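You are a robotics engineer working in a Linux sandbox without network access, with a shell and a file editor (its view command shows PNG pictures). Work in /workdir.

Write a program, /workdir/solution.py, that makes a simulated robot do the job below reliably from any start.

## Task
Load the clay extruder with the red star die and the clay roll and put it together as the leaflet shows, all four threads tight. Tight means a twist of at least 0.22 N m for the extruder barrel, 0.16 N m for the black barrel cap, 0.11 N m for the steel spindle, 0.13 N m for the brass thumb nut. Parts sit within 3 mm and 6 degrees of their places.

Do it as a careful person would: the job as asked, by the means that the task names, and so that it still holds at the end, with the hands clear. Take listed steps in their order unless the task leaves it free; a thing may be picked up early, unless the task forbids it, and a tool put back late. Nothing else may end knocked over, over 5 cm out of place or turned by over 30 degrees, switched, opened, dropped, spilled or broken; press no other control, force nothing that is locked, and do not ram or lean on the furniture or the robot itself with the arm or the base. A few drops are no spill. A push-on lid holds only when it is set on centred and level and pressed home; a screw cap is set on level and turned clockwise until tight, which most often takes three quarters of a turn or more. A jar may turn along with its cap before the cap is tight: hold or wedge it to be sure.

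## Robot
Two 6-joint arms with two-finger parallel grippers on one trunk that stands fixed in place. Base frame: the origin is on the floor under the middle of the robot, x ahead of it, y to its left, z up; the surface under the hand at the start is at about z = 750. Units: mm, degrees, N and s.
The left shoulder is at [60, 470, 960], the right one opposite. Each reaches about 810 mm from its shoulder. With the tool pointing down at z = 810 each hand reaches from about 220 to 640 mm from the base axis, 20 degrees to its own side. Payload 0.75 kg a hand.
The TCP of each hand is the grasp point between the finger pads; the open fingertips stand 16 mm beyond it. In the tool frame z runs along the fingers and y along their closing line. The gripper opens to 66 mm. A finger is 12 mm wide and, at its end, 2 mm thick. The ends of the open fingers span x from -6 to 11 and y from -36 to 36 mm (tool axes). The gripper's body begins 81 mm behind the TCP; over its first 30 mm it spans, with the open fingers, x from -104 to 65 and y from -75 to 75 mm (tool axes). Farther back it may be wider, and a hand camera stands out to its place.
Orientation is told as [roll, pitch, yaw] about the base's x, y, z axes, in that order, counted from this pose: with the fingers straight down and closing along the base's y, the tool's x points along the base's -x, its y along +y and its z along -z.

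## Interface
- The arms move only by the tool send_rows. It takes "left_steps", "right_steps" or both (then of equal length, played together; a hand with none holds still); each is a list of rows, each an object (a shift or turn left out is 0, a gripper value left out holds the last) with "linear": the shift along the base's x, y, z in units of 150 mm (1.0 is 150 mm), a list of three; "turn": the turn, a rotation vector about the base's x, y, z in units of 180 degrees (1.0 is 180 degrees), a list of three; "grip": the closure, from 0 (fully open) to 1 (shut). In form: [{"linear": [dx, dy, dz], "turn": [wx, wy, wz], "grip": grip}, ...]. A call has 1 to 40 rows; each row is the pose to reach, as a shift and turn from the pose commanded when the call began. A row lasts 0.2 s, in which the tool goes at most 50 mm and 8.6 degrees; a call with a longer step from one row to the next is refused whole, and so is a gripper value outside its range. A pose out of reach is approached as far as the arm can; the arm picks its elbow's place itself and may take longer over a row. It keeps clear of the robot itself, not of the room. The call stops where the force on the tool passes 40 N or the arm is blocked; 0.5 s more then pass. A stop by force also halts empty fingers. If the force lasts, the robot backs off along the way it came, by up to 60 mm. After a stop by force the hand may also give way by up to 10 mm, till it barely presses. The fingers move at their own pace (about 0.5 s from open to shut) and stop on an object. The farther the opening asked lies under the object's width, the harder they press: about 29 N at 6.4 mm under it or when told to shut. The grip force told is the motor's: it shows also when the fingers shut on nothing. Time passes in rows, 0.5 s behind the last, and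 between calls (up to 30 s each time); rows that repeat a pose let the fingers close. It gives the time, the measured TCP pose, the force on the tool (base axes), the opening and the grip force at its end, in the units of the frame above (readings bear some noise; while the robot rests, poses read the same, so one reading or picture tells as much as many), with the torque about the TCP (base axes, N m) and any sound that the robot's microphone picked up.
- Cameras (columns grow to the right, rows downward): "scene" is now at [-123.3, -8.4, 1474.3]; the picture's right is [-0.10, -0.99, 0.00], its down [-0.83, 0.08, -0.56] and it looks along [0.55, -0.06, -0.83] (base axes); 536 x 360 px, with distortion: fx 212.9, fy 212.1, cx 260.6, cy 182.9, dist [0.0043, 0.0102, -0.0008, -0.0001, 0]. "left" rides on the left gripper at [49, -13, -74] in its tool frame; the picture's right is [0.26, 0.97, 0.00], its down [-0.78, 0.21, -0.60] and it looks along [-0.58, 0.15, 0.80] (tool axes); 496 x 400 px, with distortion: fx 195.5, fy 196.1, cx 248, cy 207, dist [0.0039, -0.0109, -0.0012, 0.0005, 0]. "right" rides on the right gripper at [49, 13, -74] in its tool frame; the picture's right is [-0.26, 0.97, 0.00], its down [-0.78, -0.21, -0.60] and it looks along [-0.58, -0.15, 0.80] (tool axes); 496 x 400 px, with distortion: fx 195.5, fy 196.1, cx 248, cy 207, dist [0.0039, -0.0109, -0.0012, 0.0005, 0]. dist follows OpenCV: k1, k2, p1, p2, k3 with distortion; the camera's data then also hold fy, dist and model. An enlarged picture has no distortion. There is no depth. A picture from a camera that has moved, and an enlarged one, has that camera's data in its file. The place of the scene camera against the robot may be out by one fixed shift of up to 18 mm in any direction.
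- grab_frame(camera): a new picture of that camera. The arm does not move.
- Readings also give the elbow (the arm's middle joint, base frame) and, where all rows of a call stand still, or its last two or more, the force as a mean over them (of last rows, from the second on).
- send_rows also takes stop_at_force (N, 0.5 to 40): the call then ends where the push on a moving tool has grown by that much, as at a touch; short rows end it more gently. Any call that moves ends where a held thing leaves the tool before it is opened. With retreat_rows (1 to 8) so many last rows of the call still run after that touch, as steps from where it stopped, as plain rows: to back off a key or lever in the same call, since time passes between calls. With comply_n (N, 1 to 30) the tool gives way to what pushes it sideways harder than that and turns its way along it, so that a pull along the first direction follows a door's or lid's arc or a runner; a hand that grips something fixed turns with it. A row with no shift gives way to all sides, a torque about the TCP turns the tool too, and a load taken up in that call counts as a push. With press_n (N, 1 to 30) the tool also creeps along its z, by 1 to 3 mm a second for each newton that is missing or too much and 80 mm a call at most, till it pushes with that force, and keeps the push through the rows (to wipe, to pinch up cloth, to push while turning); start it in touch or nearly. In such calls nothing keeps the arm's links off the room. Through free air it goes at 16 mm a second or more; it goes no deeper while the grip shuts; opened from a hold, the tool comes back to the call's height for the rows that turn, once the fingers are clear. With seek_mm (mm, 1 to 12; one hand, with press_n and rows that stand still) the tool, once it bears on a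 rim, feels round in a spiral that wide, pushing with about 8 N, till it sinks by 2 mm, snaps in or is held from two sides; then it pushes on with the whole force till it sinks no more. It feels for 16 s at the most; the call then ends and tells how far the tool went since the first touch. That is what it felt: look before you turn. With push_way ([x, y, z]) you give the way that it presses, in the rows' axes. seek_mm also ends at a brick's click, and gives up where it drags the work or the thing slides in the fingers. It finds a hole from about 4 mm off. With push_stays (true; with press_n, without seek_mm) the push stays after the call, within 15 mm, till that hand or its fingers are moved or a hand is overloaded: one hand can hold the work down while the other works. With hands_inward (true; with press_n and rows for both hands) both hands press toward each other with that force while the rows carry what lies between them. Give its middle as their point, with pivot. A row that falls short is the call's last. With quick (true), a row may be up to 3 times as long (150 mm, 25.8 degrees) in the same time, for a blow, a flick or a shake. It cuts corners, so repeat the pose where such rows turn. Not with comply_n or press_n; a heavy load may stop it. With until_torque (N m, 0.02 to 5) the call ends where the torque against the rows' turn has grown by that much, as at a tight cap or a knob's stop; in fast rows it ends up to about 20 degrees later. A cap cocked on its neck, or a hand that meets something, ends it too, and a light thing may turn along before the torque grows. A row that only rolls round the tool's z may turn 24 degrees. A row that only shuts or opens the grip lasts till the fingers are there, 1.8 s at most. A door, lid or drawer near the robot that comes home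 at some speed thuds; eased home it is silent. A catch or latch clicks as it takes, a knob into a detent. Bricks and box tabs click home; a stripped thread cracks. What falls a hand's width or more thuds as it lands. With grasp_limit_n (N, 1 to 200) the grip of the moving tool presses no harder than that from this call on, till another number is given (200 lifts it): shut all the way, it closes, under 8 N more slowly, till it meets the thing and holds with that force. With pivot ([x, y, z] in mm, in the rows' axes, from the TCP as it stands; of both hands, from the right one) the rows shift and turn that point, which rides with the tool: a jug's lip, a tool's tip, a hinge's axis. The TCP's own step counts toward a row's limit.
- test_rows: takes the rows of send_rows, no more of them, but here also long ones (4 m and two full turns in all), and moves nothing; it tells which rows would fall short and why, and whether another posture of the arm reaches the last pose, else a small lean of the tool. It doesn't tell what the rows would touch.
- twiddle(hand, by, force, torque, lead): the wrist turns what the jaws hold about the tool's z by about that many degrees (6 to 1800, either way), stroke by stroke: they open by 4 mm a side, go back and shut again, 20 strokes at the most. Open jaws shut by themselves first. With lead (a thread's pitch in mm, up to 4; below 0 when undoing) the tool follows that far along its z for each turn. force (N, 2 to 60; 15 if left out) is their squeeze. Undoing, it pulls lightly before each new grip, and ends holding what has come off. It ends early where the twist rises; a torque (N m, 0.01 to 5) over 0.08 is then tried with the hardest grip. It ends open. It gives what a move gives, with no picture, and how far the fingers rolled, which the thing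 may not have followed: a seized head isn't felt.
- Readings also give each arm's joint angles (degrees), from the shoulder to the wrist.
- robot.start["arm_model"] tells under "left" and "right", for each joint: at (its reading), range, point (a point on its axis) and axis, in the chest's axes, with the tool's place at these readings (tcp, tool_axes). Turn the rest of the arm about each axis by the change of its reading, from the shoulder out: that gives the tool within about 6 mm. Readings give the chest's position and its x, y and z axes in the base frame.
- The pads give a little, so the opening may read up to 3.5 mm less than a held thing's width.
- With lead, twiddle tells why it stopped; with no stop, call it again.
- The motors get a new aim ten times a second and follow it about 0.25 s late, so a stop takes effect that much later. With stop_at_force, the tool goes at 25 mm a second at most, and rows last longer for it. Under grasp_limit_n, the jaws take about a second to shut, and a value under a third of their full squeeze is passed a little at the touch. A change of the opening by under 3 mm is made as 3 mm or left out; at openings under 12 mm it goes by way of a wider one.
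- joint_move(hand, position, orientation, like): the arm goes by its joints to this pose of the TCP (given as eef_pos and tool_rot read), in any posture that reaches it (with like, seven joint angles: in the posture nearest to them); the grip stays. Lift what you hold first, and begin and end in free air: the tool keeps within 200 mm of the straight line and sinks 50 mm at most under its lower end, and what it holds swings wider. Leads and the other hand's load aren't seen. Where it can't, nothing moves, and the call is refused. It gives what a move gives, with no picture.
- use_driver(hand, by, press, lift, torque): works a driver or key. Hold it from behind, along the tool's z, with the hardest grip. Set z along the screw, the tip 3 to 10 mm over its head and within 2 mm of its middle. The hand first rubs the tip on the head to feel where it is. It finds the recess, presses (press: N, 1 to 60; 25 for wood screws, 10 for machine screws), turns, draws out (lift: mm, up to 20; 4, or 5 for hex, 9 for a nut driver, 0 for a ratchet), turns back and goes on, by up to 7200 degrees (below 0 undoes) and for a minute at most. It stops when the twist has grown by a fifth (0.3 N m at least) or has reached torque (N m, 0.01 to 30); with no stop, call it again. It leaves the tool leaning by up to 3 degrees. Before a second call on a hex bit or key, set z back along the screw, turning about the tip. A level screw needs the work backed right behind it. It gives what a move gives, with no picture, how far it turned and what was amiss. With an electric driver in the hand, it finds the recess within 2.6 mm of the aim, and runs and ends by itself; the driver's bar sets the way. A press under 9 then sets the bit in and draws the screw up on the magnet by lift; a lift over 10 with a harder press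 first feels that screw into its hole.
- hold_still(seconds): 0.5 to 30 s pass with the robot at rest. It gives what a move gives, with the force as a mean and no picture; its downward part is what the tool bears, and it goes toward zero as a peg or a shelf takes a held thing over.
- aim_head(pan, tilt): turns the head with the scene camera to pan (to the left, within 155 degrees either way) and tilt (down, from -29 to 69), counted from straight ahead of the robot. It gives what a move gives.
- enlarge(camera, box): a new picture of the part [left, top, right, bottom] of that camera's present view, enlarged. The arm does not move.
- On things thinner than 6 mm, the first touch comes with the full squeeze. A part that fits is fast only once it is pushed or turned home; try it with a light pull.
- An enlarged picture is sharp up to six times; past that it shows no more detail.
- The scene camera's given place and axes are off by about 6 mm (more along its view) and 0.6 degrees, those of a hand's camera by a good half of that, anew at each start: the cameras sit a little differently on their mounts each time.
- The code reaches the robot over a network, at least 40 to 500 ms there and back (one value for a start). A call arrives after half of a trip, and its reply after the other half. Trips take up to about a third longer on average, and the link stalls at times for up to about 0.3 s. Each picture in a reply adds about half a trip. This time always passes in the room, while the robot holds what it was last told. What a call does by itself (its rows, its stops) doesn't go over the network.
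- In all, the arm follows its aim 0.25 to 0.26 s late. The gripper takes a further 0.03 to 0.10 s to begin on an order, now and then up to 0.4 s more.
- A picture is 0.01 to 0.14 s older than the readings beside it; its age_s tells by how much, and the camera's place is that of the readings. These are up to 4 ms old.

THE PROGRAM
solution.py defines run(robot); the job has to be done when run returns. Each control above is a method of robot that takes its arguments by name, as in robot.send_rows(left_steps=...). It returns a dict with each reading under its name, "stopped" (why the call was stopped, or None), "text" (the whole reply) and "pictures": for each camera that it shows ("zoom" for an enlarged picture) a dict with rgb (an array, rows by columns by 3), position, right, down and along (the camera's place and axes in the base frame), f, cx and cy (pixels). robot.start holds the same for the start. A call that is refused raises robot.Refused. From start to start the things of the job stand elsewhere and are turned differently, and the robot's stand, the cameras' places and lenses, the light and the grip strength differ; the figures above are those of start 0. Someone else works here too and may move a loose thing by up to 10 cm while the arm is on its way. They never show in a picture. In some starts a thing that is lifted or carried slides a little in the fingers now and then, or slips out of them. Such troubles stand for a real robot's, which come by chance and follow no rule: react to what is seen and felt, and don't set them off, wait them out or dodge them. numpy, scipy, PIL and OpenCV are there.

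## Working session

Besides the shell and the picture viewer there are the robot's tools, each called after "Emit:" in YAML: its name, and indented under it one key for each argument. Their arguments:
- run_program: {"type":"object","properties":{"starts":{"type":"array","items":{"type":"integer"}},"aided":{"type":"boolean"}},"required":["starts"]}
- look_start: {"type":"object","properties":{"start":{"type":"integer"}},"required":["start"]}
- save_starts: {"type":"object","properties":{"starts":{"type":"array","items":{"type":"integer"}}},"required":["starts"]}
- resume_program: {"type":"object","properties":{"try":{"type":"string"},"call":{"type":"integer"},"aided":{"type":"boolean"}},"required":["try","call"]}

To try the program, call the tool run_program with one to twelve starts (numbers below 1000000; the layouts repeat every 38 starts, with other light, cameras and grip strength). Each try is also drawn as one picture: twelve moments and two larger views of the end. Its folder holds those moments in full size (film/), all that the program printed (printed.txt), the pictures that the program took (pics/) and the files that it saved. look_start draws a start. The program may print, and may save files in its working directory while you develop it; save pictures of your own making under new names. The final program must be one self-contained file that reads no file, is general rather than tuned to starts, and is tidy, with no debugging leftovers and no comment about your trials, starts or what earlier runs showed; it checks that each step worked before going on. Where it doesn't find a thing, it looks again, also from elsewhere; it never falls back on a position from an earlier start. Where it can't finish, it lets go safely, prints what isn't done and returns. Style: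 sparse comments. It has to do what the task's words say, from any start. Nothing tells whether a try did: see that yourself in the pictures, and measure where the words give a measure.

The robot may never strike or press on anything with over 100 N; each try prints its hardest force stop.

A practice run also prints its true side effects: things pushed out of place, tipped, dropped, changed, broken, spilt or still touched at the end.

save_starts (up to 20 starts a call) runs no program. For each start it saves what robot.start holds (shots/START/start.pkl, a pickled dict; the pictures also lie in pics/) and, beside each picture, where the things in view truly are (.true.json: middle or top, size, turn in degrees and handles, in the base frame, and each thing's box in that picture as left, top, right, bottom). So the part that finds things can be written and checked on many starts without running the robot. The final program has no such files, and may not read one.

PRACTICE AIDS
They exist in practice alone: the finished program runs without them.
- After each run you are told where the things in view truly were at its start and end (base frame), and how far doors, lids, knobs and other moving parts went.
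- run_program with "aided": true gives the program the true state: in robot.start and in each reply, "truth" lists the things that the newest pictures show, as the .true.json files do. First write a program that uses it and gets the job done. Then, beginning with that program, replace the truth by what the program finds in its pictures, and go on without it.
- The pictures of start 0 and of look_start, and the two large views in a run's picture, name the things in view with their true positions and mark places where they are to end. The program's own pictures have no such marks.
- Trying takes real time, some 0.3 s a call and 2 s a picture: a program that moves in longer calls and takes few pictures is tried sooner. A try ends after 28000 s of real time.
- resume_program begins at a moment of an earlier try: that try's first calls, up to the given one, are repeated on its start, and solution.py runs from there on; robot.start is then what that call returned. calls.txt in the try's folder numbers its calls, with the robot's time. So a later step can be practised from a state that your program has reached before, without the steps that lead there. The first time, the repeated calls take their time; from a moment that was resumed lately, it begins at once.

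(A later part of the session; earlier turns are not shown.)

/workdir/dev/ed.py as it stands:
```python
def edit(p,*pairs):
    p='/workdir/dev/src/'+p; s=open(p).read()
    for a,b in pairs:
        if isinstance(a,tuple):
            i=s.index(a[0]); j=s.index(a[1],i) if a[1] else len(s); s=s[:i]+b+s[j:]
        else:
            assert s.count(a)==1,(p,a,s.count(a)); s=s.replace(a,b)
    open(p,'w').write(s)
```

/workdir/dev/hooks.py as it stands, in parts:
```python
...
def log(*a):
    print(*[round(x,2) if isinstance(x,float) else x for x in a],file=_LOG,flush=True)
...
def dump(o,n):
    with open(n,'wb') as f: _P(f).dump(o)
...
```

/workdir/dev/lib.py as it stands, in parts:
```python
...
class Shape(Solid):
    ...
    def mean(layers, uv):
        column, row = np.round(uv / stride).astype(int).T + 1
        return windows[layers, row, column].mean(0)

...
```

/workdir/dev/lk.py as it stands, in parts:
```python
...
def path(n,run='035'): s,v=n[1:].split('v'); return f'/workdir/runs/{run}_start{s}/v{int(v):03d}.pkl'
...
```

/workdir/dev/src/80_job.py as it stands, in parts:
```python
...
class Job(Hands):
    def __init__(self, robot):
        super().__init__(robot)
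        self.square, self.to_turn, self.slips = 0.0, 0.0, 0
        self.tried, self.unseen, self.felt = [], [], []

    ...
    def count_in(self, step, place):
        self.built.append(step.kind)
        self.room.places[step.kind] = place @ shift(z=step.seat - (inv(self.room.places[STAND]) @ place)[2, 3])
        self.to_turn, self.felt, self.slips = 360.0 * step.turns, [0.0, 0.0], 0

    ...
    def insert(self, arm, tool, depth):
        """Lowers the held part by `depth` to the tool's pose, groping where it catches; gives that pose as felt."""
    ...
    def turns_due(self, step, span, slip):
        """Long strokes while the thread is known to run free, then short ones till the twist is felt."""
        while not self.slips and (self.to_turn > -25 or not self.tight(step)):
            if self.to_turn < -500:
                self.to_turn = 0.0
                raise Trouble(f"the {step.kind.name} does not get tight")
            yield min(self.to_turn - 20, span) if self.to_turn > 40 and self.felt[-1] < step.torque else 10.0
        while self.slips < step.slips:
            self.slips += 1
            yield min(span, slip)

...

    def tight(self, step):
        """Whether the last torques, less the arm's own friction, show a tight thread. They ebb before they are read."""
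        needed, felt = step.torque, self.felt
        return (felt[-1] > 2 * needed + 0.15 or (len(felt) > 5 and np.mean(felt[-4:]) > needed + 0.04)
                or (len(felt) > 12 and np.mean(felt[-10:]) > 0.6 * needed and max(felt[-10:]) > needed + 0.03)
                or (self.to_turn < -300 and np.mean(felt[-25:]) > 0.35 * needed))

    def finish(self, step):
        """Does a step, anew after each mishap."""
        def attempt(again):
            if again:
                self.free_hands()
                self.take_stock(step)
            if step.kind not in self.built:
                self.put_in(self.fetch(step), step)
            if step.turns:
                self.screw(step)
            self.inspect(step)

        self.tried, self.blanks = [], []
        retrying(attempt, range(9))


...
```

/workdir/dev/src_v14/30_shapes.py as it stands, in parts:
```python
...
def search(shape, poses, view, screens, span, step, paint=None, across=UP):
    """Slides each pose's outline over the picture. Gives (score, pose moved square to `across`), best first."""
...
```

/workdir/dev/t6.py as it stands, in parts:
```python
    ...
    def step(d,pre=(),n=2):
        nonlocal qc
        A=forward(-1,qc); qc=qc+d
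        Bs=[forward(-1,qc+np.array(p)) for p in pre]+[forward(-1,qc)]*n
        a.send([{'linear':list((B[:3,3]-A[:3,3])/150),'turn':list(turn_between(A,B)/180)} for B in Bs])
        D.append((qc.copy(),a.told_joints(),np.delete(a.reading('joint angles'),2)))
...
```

```bash
cd /workdir/runs; grep -E " strokes | stroke .*T\(|SAVED|free|square" 059_start177/log.txt | cut -c1-150 | head -60; grep -E "T\(" 059_start174/log.txt | grep -E "stroke" | cut -c1-120 | head -0; grep -E "^survey" 059_start174/log.txt | wc -l; grep -E "look v[0-9]+ stand|find|stop " 059_start174/log.txt | cut -c1-140
```

```text
86|117 SAVED start
141|157 SAVED die
196|212 strokes left -40 5.26 70 [ 49.35  55.29  50.86 -36.41  49.02  62.45] [ 33.91  54.22  52.96  35.71  46.55 -60.24]
223|319 stroke 20.0 50.7 0.09 -0.07 [-2.47  2.49 -1.75] T(0,0) z62-155 yaw-166 tilt0
225|320 stroke 10.0 50.7 0.07 -0.09 [-2.07  2.89 -2.07] T(0,0) z62-155 yaw-176 tilt0
227|322 stroke 0.0 50.7 0.12 -0.04 [-1.58  2.87 -1.45] T(0,0) z62-155 yaw174 tilt0
229|323 stroke -10.0 50.7 0.52 0.36 [-0.77  2.94 -1.51] T(0,0) z62-155 yaw164 tilt0
231|325 stroke -20.0 51.0 0.99 0.83 [-0.04  4.52 -1.06] T(0,0) z62-155 yaw160 tilt0
233|329 stroke -30.0 50.7 0.8 0.64 [-1.18  0.4  -0.8 ] T(0,0) z62-155 yaw159 tilt0
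233|329 free 0.16
249|339 SAVED barrel
308|389 SAVED roll
367|438 SAVED piston
416|486 strokes left -90 5.57 90 [ 57.16  59.23  58.44  76.   -65.26 -59.26] [ 26.39  57.59  61.83 -73.56 -63.32  56.64]
439|583 stroke 20.33 46.6 0.29 0.13 [-0.62 -0.48 -1.23] T(0,0) z143-183 yaw-173 tilt0
441|584 stroke 10.33 46.6 0.32 0.16 [-0.34  0.01 -0.63] T(0,0) z143-183 yaw177 tilt0
443|586 stroke 0.33 46.6 0.29 0.13 [ 0.08  0.47 -0.26] T(0,0) z143-183 yaw168 tilt0
445|587 stroke -9.67 46.6 0.27 0.11 [0.41 0.49 0.15] T(0,0) z143-183 yaw157 tilt0
447|589 stroke -19.67 46.6 0.23 0.07 [1.14 0.83 0.2 ] T(1,0) z143-183 yaw148 tilt0
449|590 stroke -29.67 46.9 0.48 0.32 [1.13 0.39 0.7 ] T(-1,0) z143-183 yaw141 tilt0
451|592 stroke -39.67 46.6 0.34 0.18 [1.62 0.43 0.03] T(0,0) z143-183 yaw140 tilt0
451|592 free 0.16
467|601 SAVED cap
515|655 strokes left -90 5.63 90 [ 57.18  54.76  57.75  78.39 -64.14 -64.83] [ 26.41  53.    61.27 -76.13 -61.95  62.24]
543|784 stroke 17.61 28.6 0.33 0.2 [-1.72  0.03 -1.46] T(0,0) z165-236 yaw-116 tilt0
545|786 stroke 7.61 28.6 0.25 0.12 [-0.28  0.42 -0.73] T(1,0) z165-237 yaw-126 tilt0
547|787 stroke -2.39 28.6 0.17 0.04 [ 0.12  0.72 -0.38] T(0,0) z165-237 yaw-136 tilt0
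549|788 stroke -12.39 28.6 0.08 -0.05 [ 1.37  0.64 -0.28] T(1,0) z165-237 yaw-147 tilt1
551|790 stroke -22.39 28.6 0.17 0.04 [ 0.31  1.05 -0.54] T(0,-1) z165-236 yaw-156 tilt0
553|791 stroke -32.39 28.6 0.29 0.16 [ 0.89  1.64 -0.81] T(0,-1) z165-236 yaw-166 tilt0
555|793 stroke -42.39 28.6 0.41 0.28 [ 1.36  3.1  -0.96] T(0,0) z165-236 yaw-173 tilt0
555|793 free 0.13
566|805 square 0.86 5.61 -84.59 T(0,0) z165-236 yaw-173 tilt0
577|807 SAVED spindle
613|838 square 0.83 2.36 -81.8 T(0,0) z165-236 yaw-173 tilt0
641|857 SAVED bar
692|906 strokes left -52 5.56 70 [ 51.15  45.82  43.96 -41.64  55.75  57.44] [ 31.65  46.51  42.66  41.92  56.98 -58.01]
733|1106 stroke 20.0 25.5 0.11 -0.05 [-0.94  0.71 -0.59] T(0,1) z225-238 yaw148 tilt0
735|1108 stroke 10.0 25.5 0.13 -0.03 [-0.38  0.29 -0.1 ] T(0,0) z225-238 yaw138 tilt0
737|1113 stroke 0.0 25.5 0.19 0.03 [-1.54 -0.34 -3.05] T(0,0) z225-238 yaw129 tilt0
739|1114 stroke -10.0 25.5 0.18 0.02 [-1.47  0.73 -2.87] T(0,1) z225-238 yaw119 tilt0
741|1116 stroke -20.0 25.5 0.09 -0.07 [-1.33  1.21 -3.1 ] T(0,1) z225-238 yaw109 tilt0
743|1117 stroke -30.0 25.5 0.1 -0.06 [-1.09  0.9  -2.62] T(0,1) z225-238 yaw100 tilt0
745|1119 stroke -40.0 25.5 0.11 -0.05 [-1.64  0.77 -2.28] T(0,1) z225-238 yaw90 tilt0
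747|1120 stroke -50.0 25.5 0.14 -0.02 [-1.15  0.62 -1.9 ] T(0,1) z225-238 yaw80 tilt0
749|1122 stroke -60.0 25.5 0.08 -0.08 [-0.03  0.8   3.44] T(-1,1) z225-238 yaw75 tilt0
751|1126 stroke -70.0 25.5 0.36 0.2 [-1.37 -0.51 -1.28] T(0,0) z225-238 yaw65 tilt0
753|1128 stroke -80.0 25.8 0.4 0.24 [-0.82  0.15 -1.46] T(0,0) z225-238 yaw58 tilt0
755|1129 stroke -90.0 25.8 0.21 0.05 [-0.71  0.93 -1.36] T(0,0) z225-238 yaw57 tilt0
757|1131 stroke -100.0 25.5 0.23 0.07 [-0.21  0.54 -0.88] T(0,0) z225-238 yaw57 tilt0
759|1132 stroke -110.0 25.5 0.24 0.08 [-0.31  0.25 -0.06] T(0,0) z225-238 yaw57 tilt0
761|1134 stroke -120.0 25.5 0.34 0.18 [-0.53  1.43 -0.05] T(0,0) z225-238 yaw57 tilt0
763|1135 stroke -130.0 25.5 0.44 0.28 [0.09 2.29 0.74] T(0,0) z225-238 yaw54 tilt0
777|1147 strokes left -52 6.57 70 [ 51.23  46.28  43.09 -41.6   56.23  57.36] [ 31.76  46.65  42.39  41.72  56.88 -57.65]
787|1165 stroke -180.0 25.5 0.25 0.07 [-1.59 -0.4   0.82] T(0,0) z225-238 yaw54 tilt0
789|1170 stroke -230.0 25.5 0.33 0.15 [-1.37 -1.09 -1.8 ] T(0,0) z225-238 yaw54 tilt0
789|1170 free 0.18
804|1177 SAVED nut
911|1281 SAVED slide
22
12|5 stop 0.0
112|141 look v5 stand 0.83 [-0.  -0.1 -0.3] [0.7 0.8 0. ]
798|1175 look v85 stand 0.82 [0.1 0.1 0.4] [ 1.6  3.2 -0.2]
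809|1184 look v87 stand 0.82 [-0.1  0.2  0.7] [-0.9  5.5 -0. ]
809|1184 stop 1.1007042
871|1248 look v96 stand 0.77 [ 0.1 -0.   0.2] [-1.5  3.2  0.8]
871|1248 stop 1.0632434
927|1305 look v103 stand 0.71 [ 0.1 -0.  -0.1] [ 1.9 -3.5 -0.1]
```

```bash
cd /workdir/runs; grep -vE "settle|cal " 059_start174/log.txt | awk '/SAVED nut/{f=1} f' | cut -c1-170 | head -30; grep -E " strokes | stroke .*T\(|SAVED|free|square" 059_start174/log.txt | cut -c1-150 | head -70
```

```text
797|1175 SAVED nut
798|1175 look v85 stand 0.82 [0.1 0.1 0.4] [ 1.6  3.2 -0.2]
798|1175 absent catch slide 0.00021615613
survey sta0.67 die1.22 die1.19 sli0.93
806|1175 plan catch slide 10.19 7.14 right -46 [-52.66   0.    22.43] None
809|1184 look v87 stand 0.82 [-0.1  0.2  0.7] [-0.9  5.5 -0. ]
809|1184 stop 1.1007042
814|1189 look v88 catch slide 0.83 [-0.4 -0.3 -0.2] [-2.9  2.   1.4]
814|1189 look v88 catch slide 0.62 wide [-3.8  8.  -1.3]
819|1196 shut 53.2 22.5
820|1198 lift 2.05
823|1200 look v89 catch slide 0.79 [-1.  -0.1  0.6] [-0.8  0.7  1.4]
825|1201 look v90 catch slide 0.84 wide [-0.2  4.3  1.4]
825|1201 placing 2.33 [  25.7    32.84  111.05   91.48   31.11 -126.18]
831|1210 look v91 catch slide 0.77 [ 0.3 -0.4 -0.1] [ 0.5  1.  -0.5]
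833|1211 look v92 catch slide 0.8 wide [ 0.4  0.8 -0.5]
833|1211 short 0.0
837|1217 TROUBLE the slide catches on its way in put_in/push_slide Trouble
839|1220 lift 2.23
843|1225 look v93 catch slide 0.9 [0.1 2.5 0.2] [0.1 0.5 1.9]
survey sta0.86 die1.23 sli1.22 die1.19 sta0.94 die1.24 sli1.22 die1.19
868|1240 plan catch slide 8.9 6.85 right -40 [-51.84   0.    22.91] None
871|1248 look v96 stand 0.77 [ 0.1 -0.   0.2] [-1.5  3.2  0.8]
871|1248 stop 1.0632434
875|1253 look v97 catch slide 0.68 [1.4 0.3 0. ] [-0.8 -0.3 -2.3]
875|1253 look v97 catch slide 0.8 wide [-0.3 -0.4 -1. ]
881|1260 shut 53.2 21.7
882|1262 lift 0.62
885|1265 look v98 catch slide 0.77 [-0.   0.2 -0.4] [-1.1 -0.3  0.1]
887|1266 look v99 catch slide 0.92 wide [-1.6 -0.2  0.4]
86|118 SAVED start
140|160 SAVED die
193|212 strokes right -28 4.23 90 [ 37.65  52.6   51.4   25.62  61.   -62.96] [ 51.6   51.65  53.19 -24.9   59.04  60.51]
217|309 stroke 20.14 51.0 0.25 0.1 [-0.61 -1.82 -1.13] T(0,0) z62-155 yaw-179 tilt0
219|310 stroke 10.14 51.0 0.21 0.05 [-1.04 -1.76 -1.28] T(0,0) z62-155 yaw171 tilt0
221|311 stroke 0.14 51.0 0.34 0.17 [-1.48 -1.4  -0.93] T(0,0) z62-155 yaw161 tilt0
223|313 stroke -9.86 51.0 0.45 0.28 [-0.54  0.21 -0.85] T(0,0) z62-155 yaw157 tilt0
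225|314 stroke -19.86 51.0 0.37 0.2 [-0.13  0.85 -1.01] T(0,0) z62-155 yaw157 tilt0
227|316 stroke -29.86 51.5 0.52 0.35 [-0.71  0.91 -0.82] T(0,0) z62-155 yaw157 tilt0
229|317 stroke -39.86 51.0 0.33 0.16 [-1.51  0.97 -0.7 ] T(0,0) z62-155 yaw157 tilt0
231|319 stroke -49.86 51.2 0.52 0.35 [-1.2   1.31 -0.43] T(0,0) z62-155 yaw156 tilt0
231|319 free 0.17
247|327 SAVED barrel
305|376 SAVED roll
397|454 SAVED piston
441|496 strokes right -40 4.5 90 [ 34.55  43.61  56.58  37.9   61.08 -69.81] [ 54.27  42.18  59.15 -37.19  58.1   67.55]
464|598 stroke 17.88 46.8 0.26 0.08 [-0.5  -2.46 -2.71] T(0,0) z143-183 yaw-170 tilt0
466|600 stroke 7.88 46.8 0.22 0.04 [-1.08 -2.17 -2.3 ] T(0,0) z143-183 yaw-180 tilt0
468|601 stroke -2.12 46.8 0.3 0.12 [-1.31 -1.88 -2.33] T(0,0) z143-183 yaw170 tilt0
470|603 stroke -12.12 46.8 0.35 0.17 [-1.48 -0.73 -1.9 ] T(0,0) z143-183 yaw160 tilt0
472|604 stroke -22.12 47.0 0.63 0.45 [-0.55  0.46 -1.34] T(0,0) z143-183 yaw155 tilt0
474|606 stroke -32.12 46.8 0.54 0.36 [-1.36  0.86 -1.29] T(0,0) z143-183 yaw155 tilt0
474|606 free 0.18
489|613 SAVED cap
540|686 strokes right -40 4.5 90 [ 34.46  42.11  50.21  35.57  67.28 -64.43] [ 54.28  40.7   52.71 -34.73  64.67  62.51]
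565|805 stroke 22.25 28.8 0.21 0.03 [-2.55  1.89 -0.05] T(0,0) z165-236 yaw-99 tilt0
567|810 stroke 12.25 28.8 0.33 0.15 [-0.04 -2.22 -1.43] T(0,0) z165-236 yaw-108 tilt0
569|811 stroke 2.25 28.8 0.37 0.19 [-0.42 -1.75 -1.22] T(0,0) z165-236 yaw-119 tilt0
571|813 stroke -7.75 29.4 0.41 0.23 [-0.28 -0.35 -1.  ] T(0,0) z165-236 yaw-121 tilt0
573|814 stroke -17.75 29.1 0.26 0.08 [-0.4  -0.34 -0.89] T(0,0) z165-236 yaw-121 tilt0
575|816 stroke -27.75 28.8 0.28 0.1 [-0.92 -0.48 -0.26] T(0,0) z165-236 yaw-121 tilt0
575|816 free 0.18
585|824 square 0.9 -12.37 58.55 T(0,0) z165-236 yaw-121 tilt0
596|827 SAVED spindle
625|853 square 0.93 -0.24 58.2 T(0,0) z165-236 yaw-121 tilt0
662|881 SAVED bar
708|927 strokes right -40 5.03 70 [ 36.48  35.67  56.22  29.75  59.68 -50.3 ] [ 53.3   36.96  53.9  -30.88  62.32  53.21]
746|1124 stroke 20.0 25.8 0.14 -0.04 [-1.8   0.91  0.1 ] T(1,0) z225-238 yaw-171 tilt0
748|1125 stroke 10.0 25.8 0.22 0.04 [-2.39  1.48  0.31] T(1,0) z225-238 yaw179 tilt0
750|1130 stroke 0.0 25.8 0.23 0.05 [ 0.1  -1.41 -1.9 ] T(1,0) z225-238 yaw170 tilt0
752|1131 stroke -10.0 25.8 0.11 -0.07 [-0.67 -1.53 -1.66] T(1,0) z225-238 yaw160 tilt0
754|1132 stroke -20.0 25.8 0.13 -0.05 [-0.85 -1.04 -1.23] T(1,0) z225-238 yaw150 tilt0
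756|1134 stroke -30.0 25.8 0.11 -0.07 [-1.22 -0.33 -0.77] T(0,0) z225-238 yaw140 tilt0
758|1135 stroke -40.0 25.8 0.2 0.02 [-1.6   0.45 -0.6 ] T(0,0) z225-238 yaw131 tilt0
760|1137 stroke -50.0 25.5 0.29 0.11 [-1.83  0.87 -0.31] T(0,0) z225-238 yaw126 tilt0
762|1138 stroke -60.0 25.8 0.31 0.13 [-1.89  1.59 -0.07] T(0,0) z225-238 yaw124 tilt0
764|1143 stroke -70.0 25.8 0.26 0.08 [ 0.29 -0.7  -0.25] T(-1,0) z225-238 yaw124 tilt0
766|1145 stroke -80.0 25.5 0.33 0.15 [ 0.45 -0.17 -0.1 ] T(-1,0) z225-238 yaw124 tilt0
768|1146 stroke -90.0 25.8 0.24 0.06 [ 0.1  -0.26  0.12] T(-1,0) z225-238 yaw124 tilt0
770|1148 stroke -100.0 26.0 0.27 0.09 [-0.66  0.1   0.81] T(-1,0) z225-238 yaw123 tilt0
772|1149 stroke -110.0 26.0 0.2 0.02 [-0.85  0.44  1.07] T(-1,0) z225-238 yaw123 tilt0
774|1150 stroke -120.0 25.8 0.34 0.16 [-1.77  1.03  0.97] T(-1,0) z225-238 yaw123 tilt0
776|1152 stroke -130.0 25.5 0.29 0.11 [-1.91  1.69  0.97] T(0,0) z225-238 yaw123 tilt0
778|1158 stroke -179.0 25.5 0.27 0.09 [-3.02 -0.81  1.24] T(0,0) z225-238 yaw122 tilt0
780|1163 stroke -228.0 25.5 0.21 0.03 [-3.01 -0.58  1.22] T(0,0) z225-238 yaw122 tilt0
782|1168 stroke -277.0 26.0 0.24 0.06 [-0.79  0.81 -0.11] T(0,0) z225-238 yaw121 tilt0
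782|1168 free 0.18
797|1175 SAVED nut
928|1305 SAVED slide
```

```bash
cat > /tmp/tq.py <<'E'
import sys,glob,re,numpy as np,pickle
S=[]
for d in sorted(sum([glob.glob(f'/workdir/runs/{p}_start*') for p in sys.argv[1:]],[])):
    try: L=open(d+'/log.txt').read().split('\n')
    except: continue
    rows=[];pitch=None;done=[]
    for l in L:
        p=l.split()
        if len(p)>2 and p[1]=='strokes':
            if rows: done.append((pitch,rows))
            pitch=abs(float(p[3])); rows=[]
        if len(p)>5 and p[1]=='stroke':
            m=re.search(r'yaw(-?\d+)',l); rows.append((float(p[2]),float(p[4]),float(p[5]),int(m.group(1)) if m else None))
        if len(p)>2 and p[1]=='SAVED':
            if rows: done.append((pitch,rows))
            if done: S.append((d[-12:],p[2],*done[0]))
            rows=[];done=[]
pickle.dump(S,open('/tmp/tq.pkl','wb'))
for kind in ('barrel','cap','spindle','nut'):
    for lo,hi in ((0,20),(20,55),(55,99)):
        fr=[];st=[];n=0;lg=[]
        for d,k,p,rows in S:
            if k!=kind or not lo<=p<hi: continue
            n+=1
            r=[x for x in rows if x[3] is not None]
            lg+=[x[2] for x in rows[3:] if x[3] is None and x[0]>25]
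            pr=[(a[3]-b[3]+180)%360-180 for a,b in zip(r,r[1:])]
            for i,x in enumerate(r[1:]):
                if abs(r[i][0]-x[0]-10)>0.1: continue
                if pr[i]>=8 and i+2<len(pr)+0 and pr[i+1]>=8: fr.append(x[2])
                if pr[i]<=3 and all(q<=4 for q in pr[i:]): st.append(x[2])
        if fr and st: print(kind,lo,hi,'n',n,'long %.2f±%.2f'%(np.mean(lg),np.std(lg)),'free',len(fr),'%.2f±%.2f max %.2f'%(np.mean(fr),np.std(fr),max(fr)),'stalled',len(st),'%.2f±%.2f'%(np.mean(st),np.std(st)),np.percentile(st,[5,25]).round(2))
E
python3 /tmp/tq.py 04 050 051 052 054 055 056 058 059 04?
```

```text
barrel 0 20 n 35 long -0.01±0.04 free 83 -0.01±0.03 max 0.07 stalled 72 0.45±0.15 [0.14 0.35]
barrel 20 55 n 70 long -0.00±0.04 free 116 -0.02±0.05 max 0.08 stalled 155 0.41±0.14 [0.19 0.31]
cap 0 20 n 13 long -0.01±0.04 free 17 0.19±0.06 max 0.35 stalled 27 0.56±0.15 [0.31 0.48]
cap 20 55 n 81 long 0.00±0.04 free 167 0.08±0.08 max 0.26 stalled 127 0.49±0.17 [0.25 0.36]
cap 55 99 n 11 long -0.00±0.04 free 20 0.08±0.06 max 0.21 stalled 21 0.39±0.17 [0.18 0.3 ]
spindle 0 20 n 8 long -0.01±0.03 free 7 0.13±0.05 max 0.18 stalled 16 0.21±0.11 [0.04 0.11]
spindle 20 55 n 74 long -0.00±0.03 free 100 0.06±0.08 max 0.21 stalled 198 0.19±0.11 [0.01 0.1 ]
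spindle 55 99 n 22 long 0.00±0.06 free 31 0.03±0.07 max 0.14 stalled 69 0.15±0.13 [-0.06  0.05]
nut 0 20 n 7 long -0.00±0.03 free 8 0.05±0.05 max 0.13 stalled 16 0.17±0.08 [0.04 0.14]
nut 20 55 n 94 long -0.01±0.03 free 274 -0.00±0.05 max 0.15 stalled 399 0.14±0.07 [0.02 0.09]
```

```bash
cd /workdir/dev; cat > /tmp/e4.py <<'E'
import sys; sys.path.insert(0,'/workdir/dev')
from ed import edit
edit('80_job.py',
("self.square, self.to_turn, self.slips = 0.0, 0.0, 0","self.square, self.to_turn, self.signs, self.slips = 0.0, 0.0, 0, 0"),
("self.to_turn, self.felt, self.slips = 360.0 * step.turns, [0.0, 0.0], 0","self.to_turn, self.felt, self.signs, self.slips = 360.0 * step.turns, [0.0, 0.0], 0, 0"),
("while not self.slips and (self.to_turn > -25 or not self.tight(step)):","while self.signs < (1 if step.slips else 3):"),
("""step.torque else 10.0
""","""step.torque else 10.0
            self.signs += self.signs_of_twist(step) if self.to_turn < -25 else 0
"""),
(("    def tight(self, step):","    def finish(self, step):"),'''    def signs_of_twist(self, step):
        """3 if the last torques plainly show a tight thread, 1 if they point to it. They ebb before they are read."""
        needed, felt = step.torque, self.felt
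        if felt[-1] > 2 * needed + 0.15:
            return 3
        return int((len(felt) > 5 and np.mean(felt[-4:]) > needed + 0.04)
                   or (len(felt) > 12 and np.mean(felt[-10:]) > 0.6 * needed and max(felt[-10:]) > needed + 0.03)
                   or (self.to_turn < -300 and np.mean(felt[-25:]) > 0.35 * needed))

'''))
E
python3 /tmp/e4.py; python3 build.py --final; awk 'length>120' ../solution.py; python3 build.py hooks.py dev.py t15.py; sed -n '/def thread_height/,/def finish/p' src/80_job.py
```

```text
    def thread_height(self, step):
        return step.seat + (step.rest - step.seat) * max(self.to_turn, 0) / (360 * step.turns)

    def turns_due(self, step, span, slip):
        """Long strokes while the thread is known to run free, then short ones till the twist is felt."""
        while self.signs < (1 if step.slips else 3):
            if self.to_turn < -500:
                self.to_turn = 0.0
                raise Trouble(f"the {step.kind.name} does not get tight")
            yield min(self.to_turn - 20, span) if self.to_turn > 40 and self.felt[-1] < step.torque else 10.0
            self.signs += self.signs_of_twist(step) if self.to_turn < -25 else 0
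        while self.slips < step.slips:
            self.slips += 1
            yield min(span, slip)

    def screw(self, step):
        kind, stance = step.kind, self.strokes(step)
        arm, grip, span = stance.arm, stance.grip, 5.0 * (len(stance.tools) - 1)
        self.tried.append((arm, grip))
        self.make_way(arm)
        arm.grip(grip.opening)
        start = inv(self.goal(kind, step.seat)) @ stance.tools[0]
        self.room.places[kind] = self.goal(kind, self.thread_height(step))
        self.find_axis(arm, kind, stance.joints[0])
        tool = self.room.places[kind] @ start
        self.go(arm, arm.line_path(raised_by(tool, 20, 40), stance.joints[0], 99)[-1])
        arm.line(raised_by(tool, 3, 3), 8)
        arm.settle(tool, 2.0, upright=0.6)
        angle, lift, felt, free = 0.0, 0.0, self.felt, 3 * [arm.IDLE_TORQUE]
        for turn in self.turns_due(step, span, min(25 + 0.6 * abs(grip.pitch), 50)):
            path = []
            if angle == 0 or angle + turn > span or self.slips:
                tool = self.goal(kind, self.thread_height(step) + lift) @ start
                path = self.swing_path(arm, arm.joints, tool, -angle, 0)
                path, angle = [grip.opening] + path + path[-1:] + [0], 0.0
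            q = path[-2] if path else arm.joints
            turning = self.swing_path(arm, q, shift(z=-1.5) @ tool, -angle, -angle - turn)
            arm.follow(path + turning + 2 * turning[-1:])
            if not grip.fits(arm.width):
                raise Trouble(f"the {kind.name} is not between the fingers")
            angle, self.to_turn = angle + turn, self.to_turn - turn
            off = (arm.tool - self.turned(self.goal(kind, self.thread_height(step)) @ start, -angle))[:3, 3]
            if path:
                lift = np.clip(lift - 0.4 * off[2], -5, 5)
            if turn > 40 and self.to_turn > 0:  # fingers that grip short of the axis push the stand on
                closing = arm.tool[:3, 1]
                self.move_assembly(shift(*max(off @ closing - 2, 0) * closing[:2]))
            if self.to_turn < -25 and norm(off[:2]) > 10:
                break  # so tight that the stand goes along
            torque = arm.reading("ft_torque")[2]
            felt.append(torque - np.median(free))
            if felt[-1] < 0.4 * step.torque + 0.03 and self.to_turn > 0:
                free.append(torque)
            note("stroke", self.to_turn, arm.width, torque, felt[-1], off, truth(self, kind, arm.name) if self.to_turn < 25 else "")
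        note("free", np.median(free))
        arm.grip(grip.opening)
        self.let_go(arm, grip.opening)
        self.to_turn, self.room.places[kind] = 0.0, self.goal(kind, step.seat)
        if kind is SPINDLE:
            self.find_axis(arm, kind, arm.joints)
            self.find_square(arm)

    def signs_of_twist(self, step):
        """3 if the last torques plainly show a tight thread, 1 if they point to it. They ebb before they are read."""
        needed, felt = step.torque, self.felt
        if felt[-1] > 2 * needed + 0.15:
            return 3
        return int((len(felt) > 5 and np.mean(felt[-4:]) > needed + 0.04)
                   or (len(felt) > 12 and np.mean(felt[-10:]) > 0.6 * needed and max(felt[-10:]) > needed + 0.03)
                   or (self.to_turn < -300 and np.mean(felt[-25:]) > 0.35 * needed))

    def finish(self, step):
```

Emit:
run_program:
  starts: [179,180,181,134,135,136,137,139,190,191,197,200]
  aided: true

```text
start 179: the program ran to its end; ended at 1487 s after 986 calls; force stops 0; side effects: none; picture: runs/060_start179/film.png
truly, at the start (base frame, mm): extruder stand middle [559.0, 0.0, 797.0], turned 89.0 degrees; red star die middle [364.0, 227.0, 769.0], turned -1.0 degrees; red clay roll middle [566.0, 258.0, 788.0], turned -162.0 degrees; brass piston middle [505.0, 329.0, 772.0], turned -150.0 degrees; orange handle bar middle [314.0, -149.0, 760.0], turned 90.0 degrees; white catch slide middle [348.0, 5.0, 768.0], turned 85.0 degrees; extruder barrel middle [402.0, -108.0, 783.0], turned 5.0 degrees; black barrel cap middle [532.0, -128.0, 780.0], turned -54.0 degrees; steel spindle middle [644.0, -301.0, 775.0], turned 14.0 degrees; brass thumb nut middle [329.0, -242.0, 766.0],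 turned 92.0 degrees; blue round die middle [389.0, 174.0, 769.0], turned -90.0 degrees; yellow square die middle [389.0, 324.0, 769.0], turned -90.0 degrees; extruder ware board middle [485.0, 14.0, 763.0], turned -90.0 degrees
truly, at the end (base frame, mm): extruder stand middle [569.0, 1.0, 797.0], turned 85.0 degrees; orange handle bar middle [570.0, 0.0, 979.0], turned -4.0 degrees; white catch slide middle [584.0, 1.0, 780.0], turned -95.0 degrees; extruder barrel middle [569.0, 1.0, 868.0], turned -119.0 degrees; black barrel cap middle [569.0, 1.0, 923.0], turned -118.0 degrees; steel spindle middle [569.0, 1.0, 960.0], turned -94.0 degrees; brass thumb nut middle [569.0, 1.0, 991.0], turned 81.0 degrees; yellow square die middle [390.0, 323.0, 769.0], turned -90.0 degrees; blue round die middle [391.0, 173.0, 769.0], turned -90.0 degrees
Setback: the thumb nut is not between the fingers.
Setback: the left arm: stopped in row 6 (left hand): the held thing left the tool; the commanded pose is now the measured one.
The extruder is loaded and put together.

start 180: the program ran to its end; ended at 1423 s after 850 calls; force stops 0; side effects: none; picture: runs/060_start180/film.png
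truly, at the start (base frame, mm): extruder stand middle [550.0, -20.0, 797.0], turned -90.0 degrees; red star die middle [616.0, 159.0, 769.0], turned -50.0 degrees; red clay roll middle [374.0, 84.0, 788.0], turned 84.0 degrees; brass piston middle [415.0, 229.0, 772.0], turned -5.0 degrees; orange handle bar middle [496.0, -317.0, 766.0], turned 146.0 degrees; white catch slide middle [354.0, -52.0, 768.0], turned 44.0 degrees; extruder barrel middle [546.0, 134.0, 783.0], turned -11.0 degrees; black barrel cap middle [667.0, -349.0, 776.0], turned -110.0 degrees; steel spindle middle [345.0, -257.0, 775.0], turned 16.0 degrees; brass thumb nut middle [595.0, -344.0, 766.0], turned 179.0 degrees; blue round die middle [395.0, 140.0, 769.0], turned -90.0 degrees; extruder ware board middle [490.0, -20.0, 763.0], turned -90.0 degrees; yellow square die middle [395.0, 290.0, 769.0], turned -90.0 degrees
truly, at the end (base frame, mm): extruder stand middle [554.0, -17.0, 797.0], turned -90.0 degrees; red star die middle [555.0, -16.0, 835.0], turned -23.0 degrees; red clay roll middle [555.0, -17.0, 872.0], turned 21.0 degrees; brass piston middle [555.0, -17.0, 912.0], turned -139.0 degrees; orange handle bar middle [554.0, -17.0, 979.0], turned -151.0 degrees; white catch slide middle [539.0, -17.0, 780.0], turned -89.0 degrees; extruder barrel middle [554.0, -17.0, 868.0], turned 140.0 degrees; black barrel cap middle [554.0, -17.0, 923.0], turned -71.0 degrees; steel spindle middle [554.0, -17.0, 960.0], turned -152.0 degrees; brass thumb nut middle [554.0, -17.0, 991.0], turned 123.0 degrees; yellow square die middle [396.0, 291.0, 769.0], turned -90.0 degrees; blue round die middle [396.0, 141.0, 769.0], turned -90.0 degrees
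The extruder is loaded and put together.

start 181: the program ran to its end; ended at 1231 s after 788 calls; force stops 0; side effects: none; picture: runs/060_start181/film.png
truly, at the start (base frame, mm): extruder stand middle [500.0, 80.0, 797.0], turned -90.0 degrees; red star die middle [429.0, 343.0, 769.0], turned 73.0 degrees; red clay roll middle [540.0, 362.0, 788.0], turned -11.0 degrees; brass piston middle [462.0, 423.0, 772.0], turned -2.0 degrees; orange handle bar middle [300.0, -116.0, 766.0], turned 50.0 degrees; white catch slide middle [366.0, 21.0, 768.0], turned 18.0 degrees; extruder barrel middle [499.0, 239.0, 783.0], turned 94.0 degrees; black barrel cap middle [625.0, -219.0, 770.0], turned -39.0 degrees; steel spindle middle [429.0, -76.0, 775.0], turned 68.0 degrees; brass thumb nut middle [355.0, 172.0, 766.0], turned 170.0 degrees; extruder ware board middle [440.0, 80.0, 763.0], turned -90.0 degrees; yellow square die middle [345.0, 390.0, 769.0], turned -90.0 degrees; blue round die middle [345.0, 240.0, 769.0], turned -90.0 degrees
truly, at the end (base frame, mm): extruder stand middle [499.0, 80.0, 797.0], turned -91.0 degrees; orange handle bar middle [499.0, 80.0, 979.0], turned 97.0 degrees; white catch slide middle [485.0, 79.0, 780.0], turned 89.0 degrees; extruder barrel middle [499.0, 80.0, 868.0], turned 145.0 degrees; black barrel cap middle [499.0, 80.0, 923.0], turned -50.0 degrees; steel spindle middle [499.0, 80.0, 960.0], turned -171.0 degrees; brass thumb nut middle [499.0, 80.0, 991.0], turned -94.0 degrees; yellow square die middle [345.0, 390.0, 769.0], turned -90.0 degrees; blue round die middle [345.0, 240.0, 769.0], turned -90.0 degrees
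The extruder is loaded and put together.

start 134: the program ran to its end; ended at 1266 s after 861 calls; force stops 0; side effects: none; picture: runs/060_start134/film.png
truly, at the start (base frame, mm): extruder stand middle [550.0, -20.0, 797.0], turned -90.0 degrees; red star die middle [609.0, 270.0, 769.0], turned -10.0 degrees; red clay roll middle [383.0, 225.0, 788.0], turned 117.0 degrees; brass piston middle [586.0, 211.0, 772.0], turned 28.0 degrees; orange handle bar middle [462.0, -328.0, 766.0], turned -67.0 degrees; white catch slide middle [327.0, -165.0, 767.0], turned 2.0 degrees; extruder barrel middle [382.0, -7.0, 783.0], turned 174.0 degrees; black barrel cap middle [542.0, -313.0, 780.0], turned 80.0 degrees; steel spindle middle [667.0, -298.0, 765.0], turned -152.0 degrees; brass thumb nut middle [365.0, -82.0, 766.0], turned 8.0 degrees; blue round die middle [395.0, 140.0, 769.0], turned -90.0 degrees; extruder ware board middle [490.0, -20.0, 763.0], turned -90.0 degrees; yellow square die middle [395.0, 290.0, 769.0], turned -90.0 degrees
truly, at the end (base frame, mm): extruder stand middle [551.0, -19.0, 797.0], turned -91.0 degrees; red star die middle [550.0, -19.0, 835.0], turned -100.0 degrees; red clay roll middle [550.0, -19.0, 872.0], turned -128.0 degrees; brass piston middle [550.0, -19.0, 912.0], turned 69.0 degrees; orange handle bar middle [551.0, -19.0, 979.0], turned -140.0 degrees; white catch slide middle [536.0, -18.0, 780.0], turned -90.0 degrees; extruder barrel middle [551.0, -19.0, 868.0], turned -157.0 degrees; black barrel cap middle [551.0, -19.0, 923.0], turned -54.0 degrees; steel spindle middle [551.0, -19.0, 960.0], turned -142.0 degrees; brass thumb nut middle [551.0, -19.0, 991.0], turned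 -92.0 degrees; yellow square die middle [395.0, 290.0, 769.0], turned -90.0 degrees; blue round die middle [395.0, 140.0, 769.0], turned -90.0 degrees
The extruder is loaded and put together.

start 135: the program ran to its end; ended at 1324 s after 894 calls; force stops 0; side effects: none; picture: runs/060_start135/film.png
truly, at the start (base frame, mm): extruder stand middle [517.0, -26.0, 797.0], turned -179.0 degrees; red star die middle [623.0, 218.0, 760.0], turned -62.0 degrees; red clay roll middle [473.0, 294.0, 788.0], turned -3.0 degrees; brass piston middle [548.0, 243.0, 772.0], turned 124.0 degrees; orange handle bar middle [551.0, -186.0, 766.0], turned 108.0 degrees; white catch slide middle [397.0, -241.0, 768.0], turned -178.0 degrees; extruder barrel middle [561.0, 117.0, 783.0], turned 20.0 degrees; black barrel cap middle [486.0, -305.0, 780.0], turned -68.0 degrees; steel spindle middle [622.0, -283.0, 765.0], turned 118.0 degrees; brass thumb nut middle [553.0, -377.0, 766.0], turned 171.0 degrees; extruder ware board middle [447.0, -36.0, 763.0], turned -90.0 degrees; blue round die middle [354.0, 125.0, 769.0], turned -90.0 degrees
truly, at the end (base frame, mm): extruder stand middle [519.0, -25.0, 797.0], turned 180.0 degrees; red star die middle [518.0, -25.0, 835.0], turned -125.0 degrees; red clay roll middle [519.0, -26.0, 872.0], turned 86.0 degrees; brass piston middle [519.0, -26.0, 912.0], turned -177.0 degrees; orange handle bar middle [519.0, -25.0, 979.0], turned 38.0 degrees; white catch slide middle [520.0, -11.0, 780.0], turned -180.0 degrees; extruder barrel middle [519.0, -25.0, 868.0], turned -174.0 degrees; black barrel cap middle [519.0, -25.0, 923.0], turned -178.0 degrees; steel spindle middle [519.0, -25.0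, 960.0], turned 132.0 degrees; brass thumb nut middle [519.0, -25.0, 991.0], turned 105.0 degrees; yellow square die middle [355.0, 276.0, 769.0], turned -90.0 degrees; blue round die middle [354.0, 126.0, 769.0], turned -90.0 degrees
The extruder is loaded and put together.

start 136: the program ran to its end; ended at 1226 s after 830 calls; force stops 0; side effects: none; picture: runs/060_start136/film.png
truly, at the start (base frame, mm): extruder stand middle [486.0, -23.0, 797.0], turned -19.0 degrees; red star die middle [444.0, 401.0, 769.0], turned 7.0 degrees; red clay roll middle [435.0, 148.0, 788.0], turned 135.0 degrees; brass piston middle [307.0, 190.0, 772.0], turned 7.0 degrees; orange handle bar middle [330.0, -74.0, 766.0], turned -112.0 degrees; white catch slide middle [332.0, 84.0, 768.0], turned -1.0 degrees; extruder barrel middle [518.0, 330.0, 783.0], turned 127.0 degrees; black barrel cap middle [582.0, -258.0, 780.0], turned -171.0 degrees; steel spindle middle [498.0, -212.0, 775.0], turned 151.0 degrees; brass thumb nut middle [413.0, -174.0, 766.0], turned -140.0 degrees; blue round die middle [335.0, 244.0, 769.0], turned -91.0 degrees; extruder ware board middle [427.0, 83.0, 763.0], turned -91.0 degrees; yellow square die middle [337.0, 394.0, 769.0], turned -91.0 degrees
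truly, at the end (base frame, mm): extruder stand middle [490.0, -19.0, 797.0], turned -19.0 degrees; red star die middle [490.0, -20.0, 835.0], turned 122.0 degrees; red clay roll middle [489.0, -19.0, 872.0], turned -146.0 degrees; orange handle bar middle [490.0, -19.0, 979.0], turned -117.0 degrees; white catch slide middle [486.0, -34.0, 780.0], turned -20.0 degrees; extruder barrel middle [490.0, -19.0, 868.0], turned 147.0 degrees; black barrel cap middle [490.0, -19.0, 923.0], turned 156.0 degrees; steel spindle middle [490.0, -19.0, 960.0], turned -121.0 degrees; brass thumb nut middle [490.0, -19.0, 991.0], turned -40.0 degrees; yellow square die middle [338.0, 395.0, 769.0], turned -91.0 degrees; blue round die middle [336.0, 245.0, 769.0], turned -91.0 degrees
The extruder is loaded and put together.

start 137: the program ran to its end; ended at 1300 s after 832 calls; force stops 0; side effects: none; picture: runs/060_start137/film.png
truly, at the start (base frame, mm): extruder stand middle [510.0, -82.0, 797.0], turned 88.0 degrees; red star die middle [288.0, 176.0, 769.0], turned -98.0 degrees; red clay roll middle [548.0, 162.0, 788.0], turned -10.0 degrees; brass piston middle [397.0, 193.0, 772.0], turned -164.0 degrees; orange handle bar middle [302.0, -29.0, 766.0], turned -123.0 degrees; white catch slide middle [413.0, -398.0, 768.0], turned 89.0 degrees; extruder barrel middle [424.0, 65.0, 783.0], turned -151.0 degrees; black barrel cap middle [558.0, -391.0, 780.0], turned 18.0 degrees; steel spindle middle [387.0, -283.0, 775.0], turned -42.0 degrees; brass thumb nut middle [290.0, -170.0, 766.0], turned -33.0 degrees; blue round die middle [345.0, 90.0, 769.0], turned -90.0 degrees; yellow square die middle [345.0, 240.0, 769.0], turned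 -90.0 degrees; extruder ware board middle [440.0, -70.0, 763.0], turned -90.0 degrees
truly, at the end (base frame, mm): extruder stand middle [509.0, -82.0, 797.0], turned 88.0 degrees; red clay roll middle [509.0, -81.0, 872.0], turned 45.0 degrees; brass piston middle [509.0, -82.0, 912.0], turned -171.0 degrees; orange handle bar middle [509.0, -82.0, 979.0], turned -126.0 degrees; white catch slide middle [524.0, -84.0, 780.0], turned 88.0 degrees; extruder barrel middle [509.0, -82.0, 868.0], turned -179.0 degrees; black barrel cap middle [509.0, -82.0, 923.0], turned 41.0 degrees; steel spindle middle [509.0, -82.0, 960.0], turned -128.0 degrees; brass thumb nut middle [509.0, -82.0, 991.0], turned 92.0 degrees; yellow square die middle [345.0, 240.0, 769.0], turned -90.0 degrees
The extruder is loaded and put together.

start 139: the program ran to its end; ended at 1364 s after 849 calls; force stops 0; side effects: none; picture: runs/060_start139/film.png
truly, at the start (base frame, mm): extruder stand middle [550.0, 30.0, 797.0], turned -90.0 degrees; red star die middle [610.0, 259.0, 769.0], turned -25.0 degrees; red clay roll middle [609.0, -89.0, 788.0], turned -24.0 degrees; brass piston middle [320.0, 151.0, 767.0], turned -40.0 degrees; orange handle bar middle [507.0, -256.0, 766.0], turned -155.0 degrees; white catch slide middle [548.0, 163.0, 768.0], turned -101.0 degrees; extruder barrel middle [428.0, 123.0, 783.0], turned -4.0 degrees; black barrel cap middle [646.0, -254.0, 780.0], turned 174.0 degrees; steel spindle middle [337.0, -68.0, 775.0], turned -171.0 degrees; brass thumb nut middle [337.0, 96.0, 766.0], turned 37.0 degrees; blue round die middle [395.0, 190.0, 769.0], turned -90.0 degrees; extruder ware board middle [490.0, 30.0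, 763.0], turned -90.0 degrees; yellow square die middle [395.0, 340.0, 769.0], turned -90.0 degrees
truly, at the end (base frame, mm): extruder stand middle [569.0, 31.0, 797.0], turned -99.0 degrees; orange handle bar middle [569.0, 31.0, 979.0], turned -124.0 degrees; white catch slide middle [554.0, 32.0, 780.0], turned -99.0 degrees; extruder barrel middle [569.0, 31.0, 868.0], turned 138.0 degrees; black barrel cap middle [569.0, 31.0, 923.0], turned 154.0 degrees; steel spindle middle [569.0, 31.0, 960.0], turned -129.0 degrees; brass thumb nut middle [569.0, 31.0, 991.0], turned 49.0 degrees; yellow square die middle [397.0, 338.0, 769.0], turned -90.0 degrees; blue round die middle [397.0, 188.0, 769.0], turned -90.0 degrees
The extruder is loaded and put together.

start 190: the program ran to its end; ended at 1260 s after 868 calls; force stops 0; side effects: none; picture: runs/060_start190/film.png
truly, at the start (base frame, mm): extruder stand middle [500.0, 30.0, 797.0], turned -90.0 degrees; red star die middle [268.0, 109.0, 760.0], turned 124.0 degrees; red clay roll middle [421.0, 201.0, 788.0], turned 33.0 degrees; brass piston middle [267.0, 322.0, 767.0], turned -178.0 degrees; orange handle bar middle [378.0, -221.0, 766.0], turned 76.0 degrees; white catch slide middle [351.0, -46.0, 768.0], turned -105.0 degrees; extruder barrel middle [486.0, 363.0, 783.0], turned -162.0 degrees; black barrel cap middle [472.0, -307.0, 780.0], turned -117.0 degrees; steel spindle middle [299.0, -248.0, 775.0], turned 30.0 degrees; brass thumb nut middle [478.0, -207.0, 766.0], turned -12.0 degrees; blue round die middle [345.0, 190.0, 769.0], turned -90.0 degrees; yellow square die middle [345.0, 340.0, 769.0], turned -90.0 degrees; extruder ware board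 middle [440.0, 30.0, 763.0], turned -90.0 degrees
truly, at the end (base frame, mm): extruder stand middle [500.0, 31.0, 797.0], turned -91.0 degrees; orange handle bar middle [500.0, 31.0, 979.0], turned 4.0 degrees; white catch slide middle [485.0, 32.0, 780.0], turned 90.0 degrees; extruder barrel middle [500.0, 31.0, 868.0], turned 141.0 degrees; black barrel cap middle [500.0, 31.0, 923.0], turned 159.0 degrees; steel spindle middle [500.0, 31.0, 960.0], turned -90.0 degrees; brass thumb nut middle [500.0, 31.0, 991.0], turned 104.0 degrees; yellow square die middle [345.0, 340.0, 769.0], turned -90.0 degrees; blue round die middle [345.0, 190.0, 769.0], turned -90.0 degrees
The extruder is loaded and put together.

start 191: the program ran to its end; ended at 1361 s after 901 calls; force stops 0; side effects: none; picture: runs/060_start191/film.png
truly, at the start (base frame, mm): extruder stand middle [550.0, -20.0, 797.0], turned -90.0 degrees; red star die middle [319.0, 232.0, 760.0], turned 125.0 degrees; red clay roll middle [408.0, 84.0, 788.0], turned -77.0 degrees; brass piston middle [580.0, 257.0, 772.0], turned 107.0 degrees; orange handle bar middle [521.0, -329.0, 766.0], turned -85.0 degrees; white catch slide middle [576.0, 136.0, 768.0], turned 50.0 degrees; extruder barrel middle [470.0, 309.0, 783.0], turned -14.0 degrees; black barrel cap middle [499.0, -164.0, 780.0], turned 7.0 degrees; steel spindle middle [604.0, -314.0, 775.0], turned 105.0 degrees; brass thumb nut middle [336.0, -131.0, 766.0], turned 54.0 degrees; blue round die middle [395.0, 140.0, 769.0], turned -90.0 degrees; extruder ware board middle [490.0, -20.0, 763.0], turned -90.0 degrees; yellow square die middle [395.0, 290.0, 769.0], turned -90.0 degrees
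truly, at the end (base frame, mm): extruder stand middle [552.0, -19.0, 797.0], turned -90.0 degrees; red clay roll middle [551.0, -20.0, 872.0], turned -37.0 degrees; brass piston middle [552.0, -19.0, 912.0], turned 149.0 degrees; orange handle bar middle [552.0, -20.0, 979.0], turned -177.0 degrees; white catch slide middle [537.0, -20.0, 780.0], turned 89.0 degrees; extruder barrel middle [552.0, -19.0, 868.0], turned 119.0 degrees; black barrel cap middle [552.0, -19.0, 923.0], turned -72.0 degrees; brass thumb nut middle [552.0, -19.0, 991.0], turned 158.0 degrees; yellow square die middle [396.0, 290.0, 769.0], turned -90.0 degrees; blue round die middle [396.0, 140.0, 769.0], turned -90.0 degrees
Setback: the right arm: stopped in row 8 (right hand): the held thing left the tool; the commanded pose is now the measured one.
The extruder is loaded and put together.

start 197: the program ran to its end; ended at 1352 s after 935 calls; force stops 0; side effects: none; picture: runs/060_start197/film.png
truly, at the start (base frame, mm): extruder stand middle [477.0, -37.0, 797.0], turned 77.0 degrees; red star die middle [397.0, 293.0, 769.0], turned -37.0 degrees; red clay roll middle [557.0, 253.0, 788.0], turned -156.0 degrees; brass piston middle [315.0, 140.0, 772.0], turned 31.0 degrees; orange handle bar middle [303.0, -239.0, 766.0], turned -104.0 degrees; white catch slide middle [467.0, 196.0, 768.0], turned 94.0 degrees; extruder barrel middle [408.0, 380.0, 783.0], turned 118.0 degrees; black barrel cap middle [553.0, -291.0, 780.0], turned 174.0 degrees; steel spindle middle [537.0, -173.0, 775.0], turned 115.0 degrees; brass thumb nut middle [387.0, -188.0, 766.0], turned -34.0 degrees; blue round die middle [335.0, 196.0, 769.0], turned -89.0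 degrees; yellow square die middle [333.0, 346.0, 769.0], turned -89.0 degrees; extruder ware board middle [432.0, 37.0, 763.0], turned -89.0 degrees
truly, at the end (base frame, mm): extruder stand middle [476.0, -37.0, 797.0], turned 76.0 degrees; red star die middle [475.0, -38.0, 835.0], turned 153.0 degrees; red clay roll middle [476.0, -38.0, 872.0], turned -102.0 degrees; orange handle bar middle [475.0, -37.0, 979.0], turned 59.0 degrees; white catch slide middle [490.0, -42.0, 780.0], turned -105.0 degrees; extruder barrel middle [476.0, -37.0, 868.0], turned 16.0 degrees; black barrel cap middle [476.0, -37.0, 923.0], turned -159.0 degrees; steel spindle middle [476.0, -37.0, 960.0], turned -124.0 degrees; brass thumb nut middle [476.0, -37.0, 991.0], turned 177.0 degrees; yellow square die middle [333.0, 346.0, 769.0], turned -89.0 degrees; blue round die middle [335.0, 196.0, 769.0], turned -89.0 degrees
Setback: the fingers missed the piston.
Setback: the right arm: stopped in row 8 (right hand): the held thing left the tool; the commanded pose is now the measured one.
The extruder is loaded and put together.

start 200: the program ran to its end; ended at 1162 s after 819 calls; force stops 0; side effects: none; picture: runs/060_start200/film.png
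truly, at the start (base frame, mm): extruder stand middle [500.0, -70.0, 797.0], turned -90.0 degrees; red star die middle [379.0, 36.0, 769.0], turned 168.0 degrees; red clay roll middle [428.0, 249.0, 788.0], turned -68.0 degrees; brass piston middle [267.0, 82.0, 767.0], turned -166.0 degrees; orange handle bar middle [302.0, -341.0, 766.0], turned 43.0 degrees; white catch slide middle [367.0, -60.0, 768.0], turned 160.0 degrees; extruder barrel middle [534.0, 201.0, 783.0], turned 169.0 degrees; black barrel cap middle [447.0, -388.0, 780.0], turned 62.0 degrees; steel spindle middle [497.0, -199.0, 775.0], turned -101.0 degrees; brass thumb nut middle [369.0, -171.0, 766.0], turned -88.0 degrees; blue round die middle [345.0, 90.0, 769.0], turned -90.0 degrees; yellow square die middle [345.0, 240.0, 769.0], turned -90.0 degrees; extruder ware board middle [440.0, -70.0, 763.0], turned -90.0 degrees; extruder leaflet middle [720.0, -69.0, 883.0], turned -92.0 degrees
truly, at the end (base frame, mm): extruder stand middle [499.0, -70.0, 797.0], turned -91.0 degrees; red star die middle [499.0, -70.0, 835.0], turned 150.0 degrees; red clay roll middle [500.0, -71.0, 872.0], turned -48.0 degrees; orange handle bar middle [499.0, -70.0, 979.0], turned -177.0 degrees; white catch slide middle [485.0, -70.0, 780.0], turned 90.0 degrees; extruder barrel middle [499.0, -70.0, 868.0], turned 151.0 degrees; black barrel cap middle [499.0, -70.0, 923.0], turned 89.0 degrees; brass thumb nut middle [499.0, -70.0, 991.0], turned 142.0 degrees; yellow square die middle [345.0, 240.0, 769.0], turned -90.0 degrees
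The extruder is loaded and put together.
```

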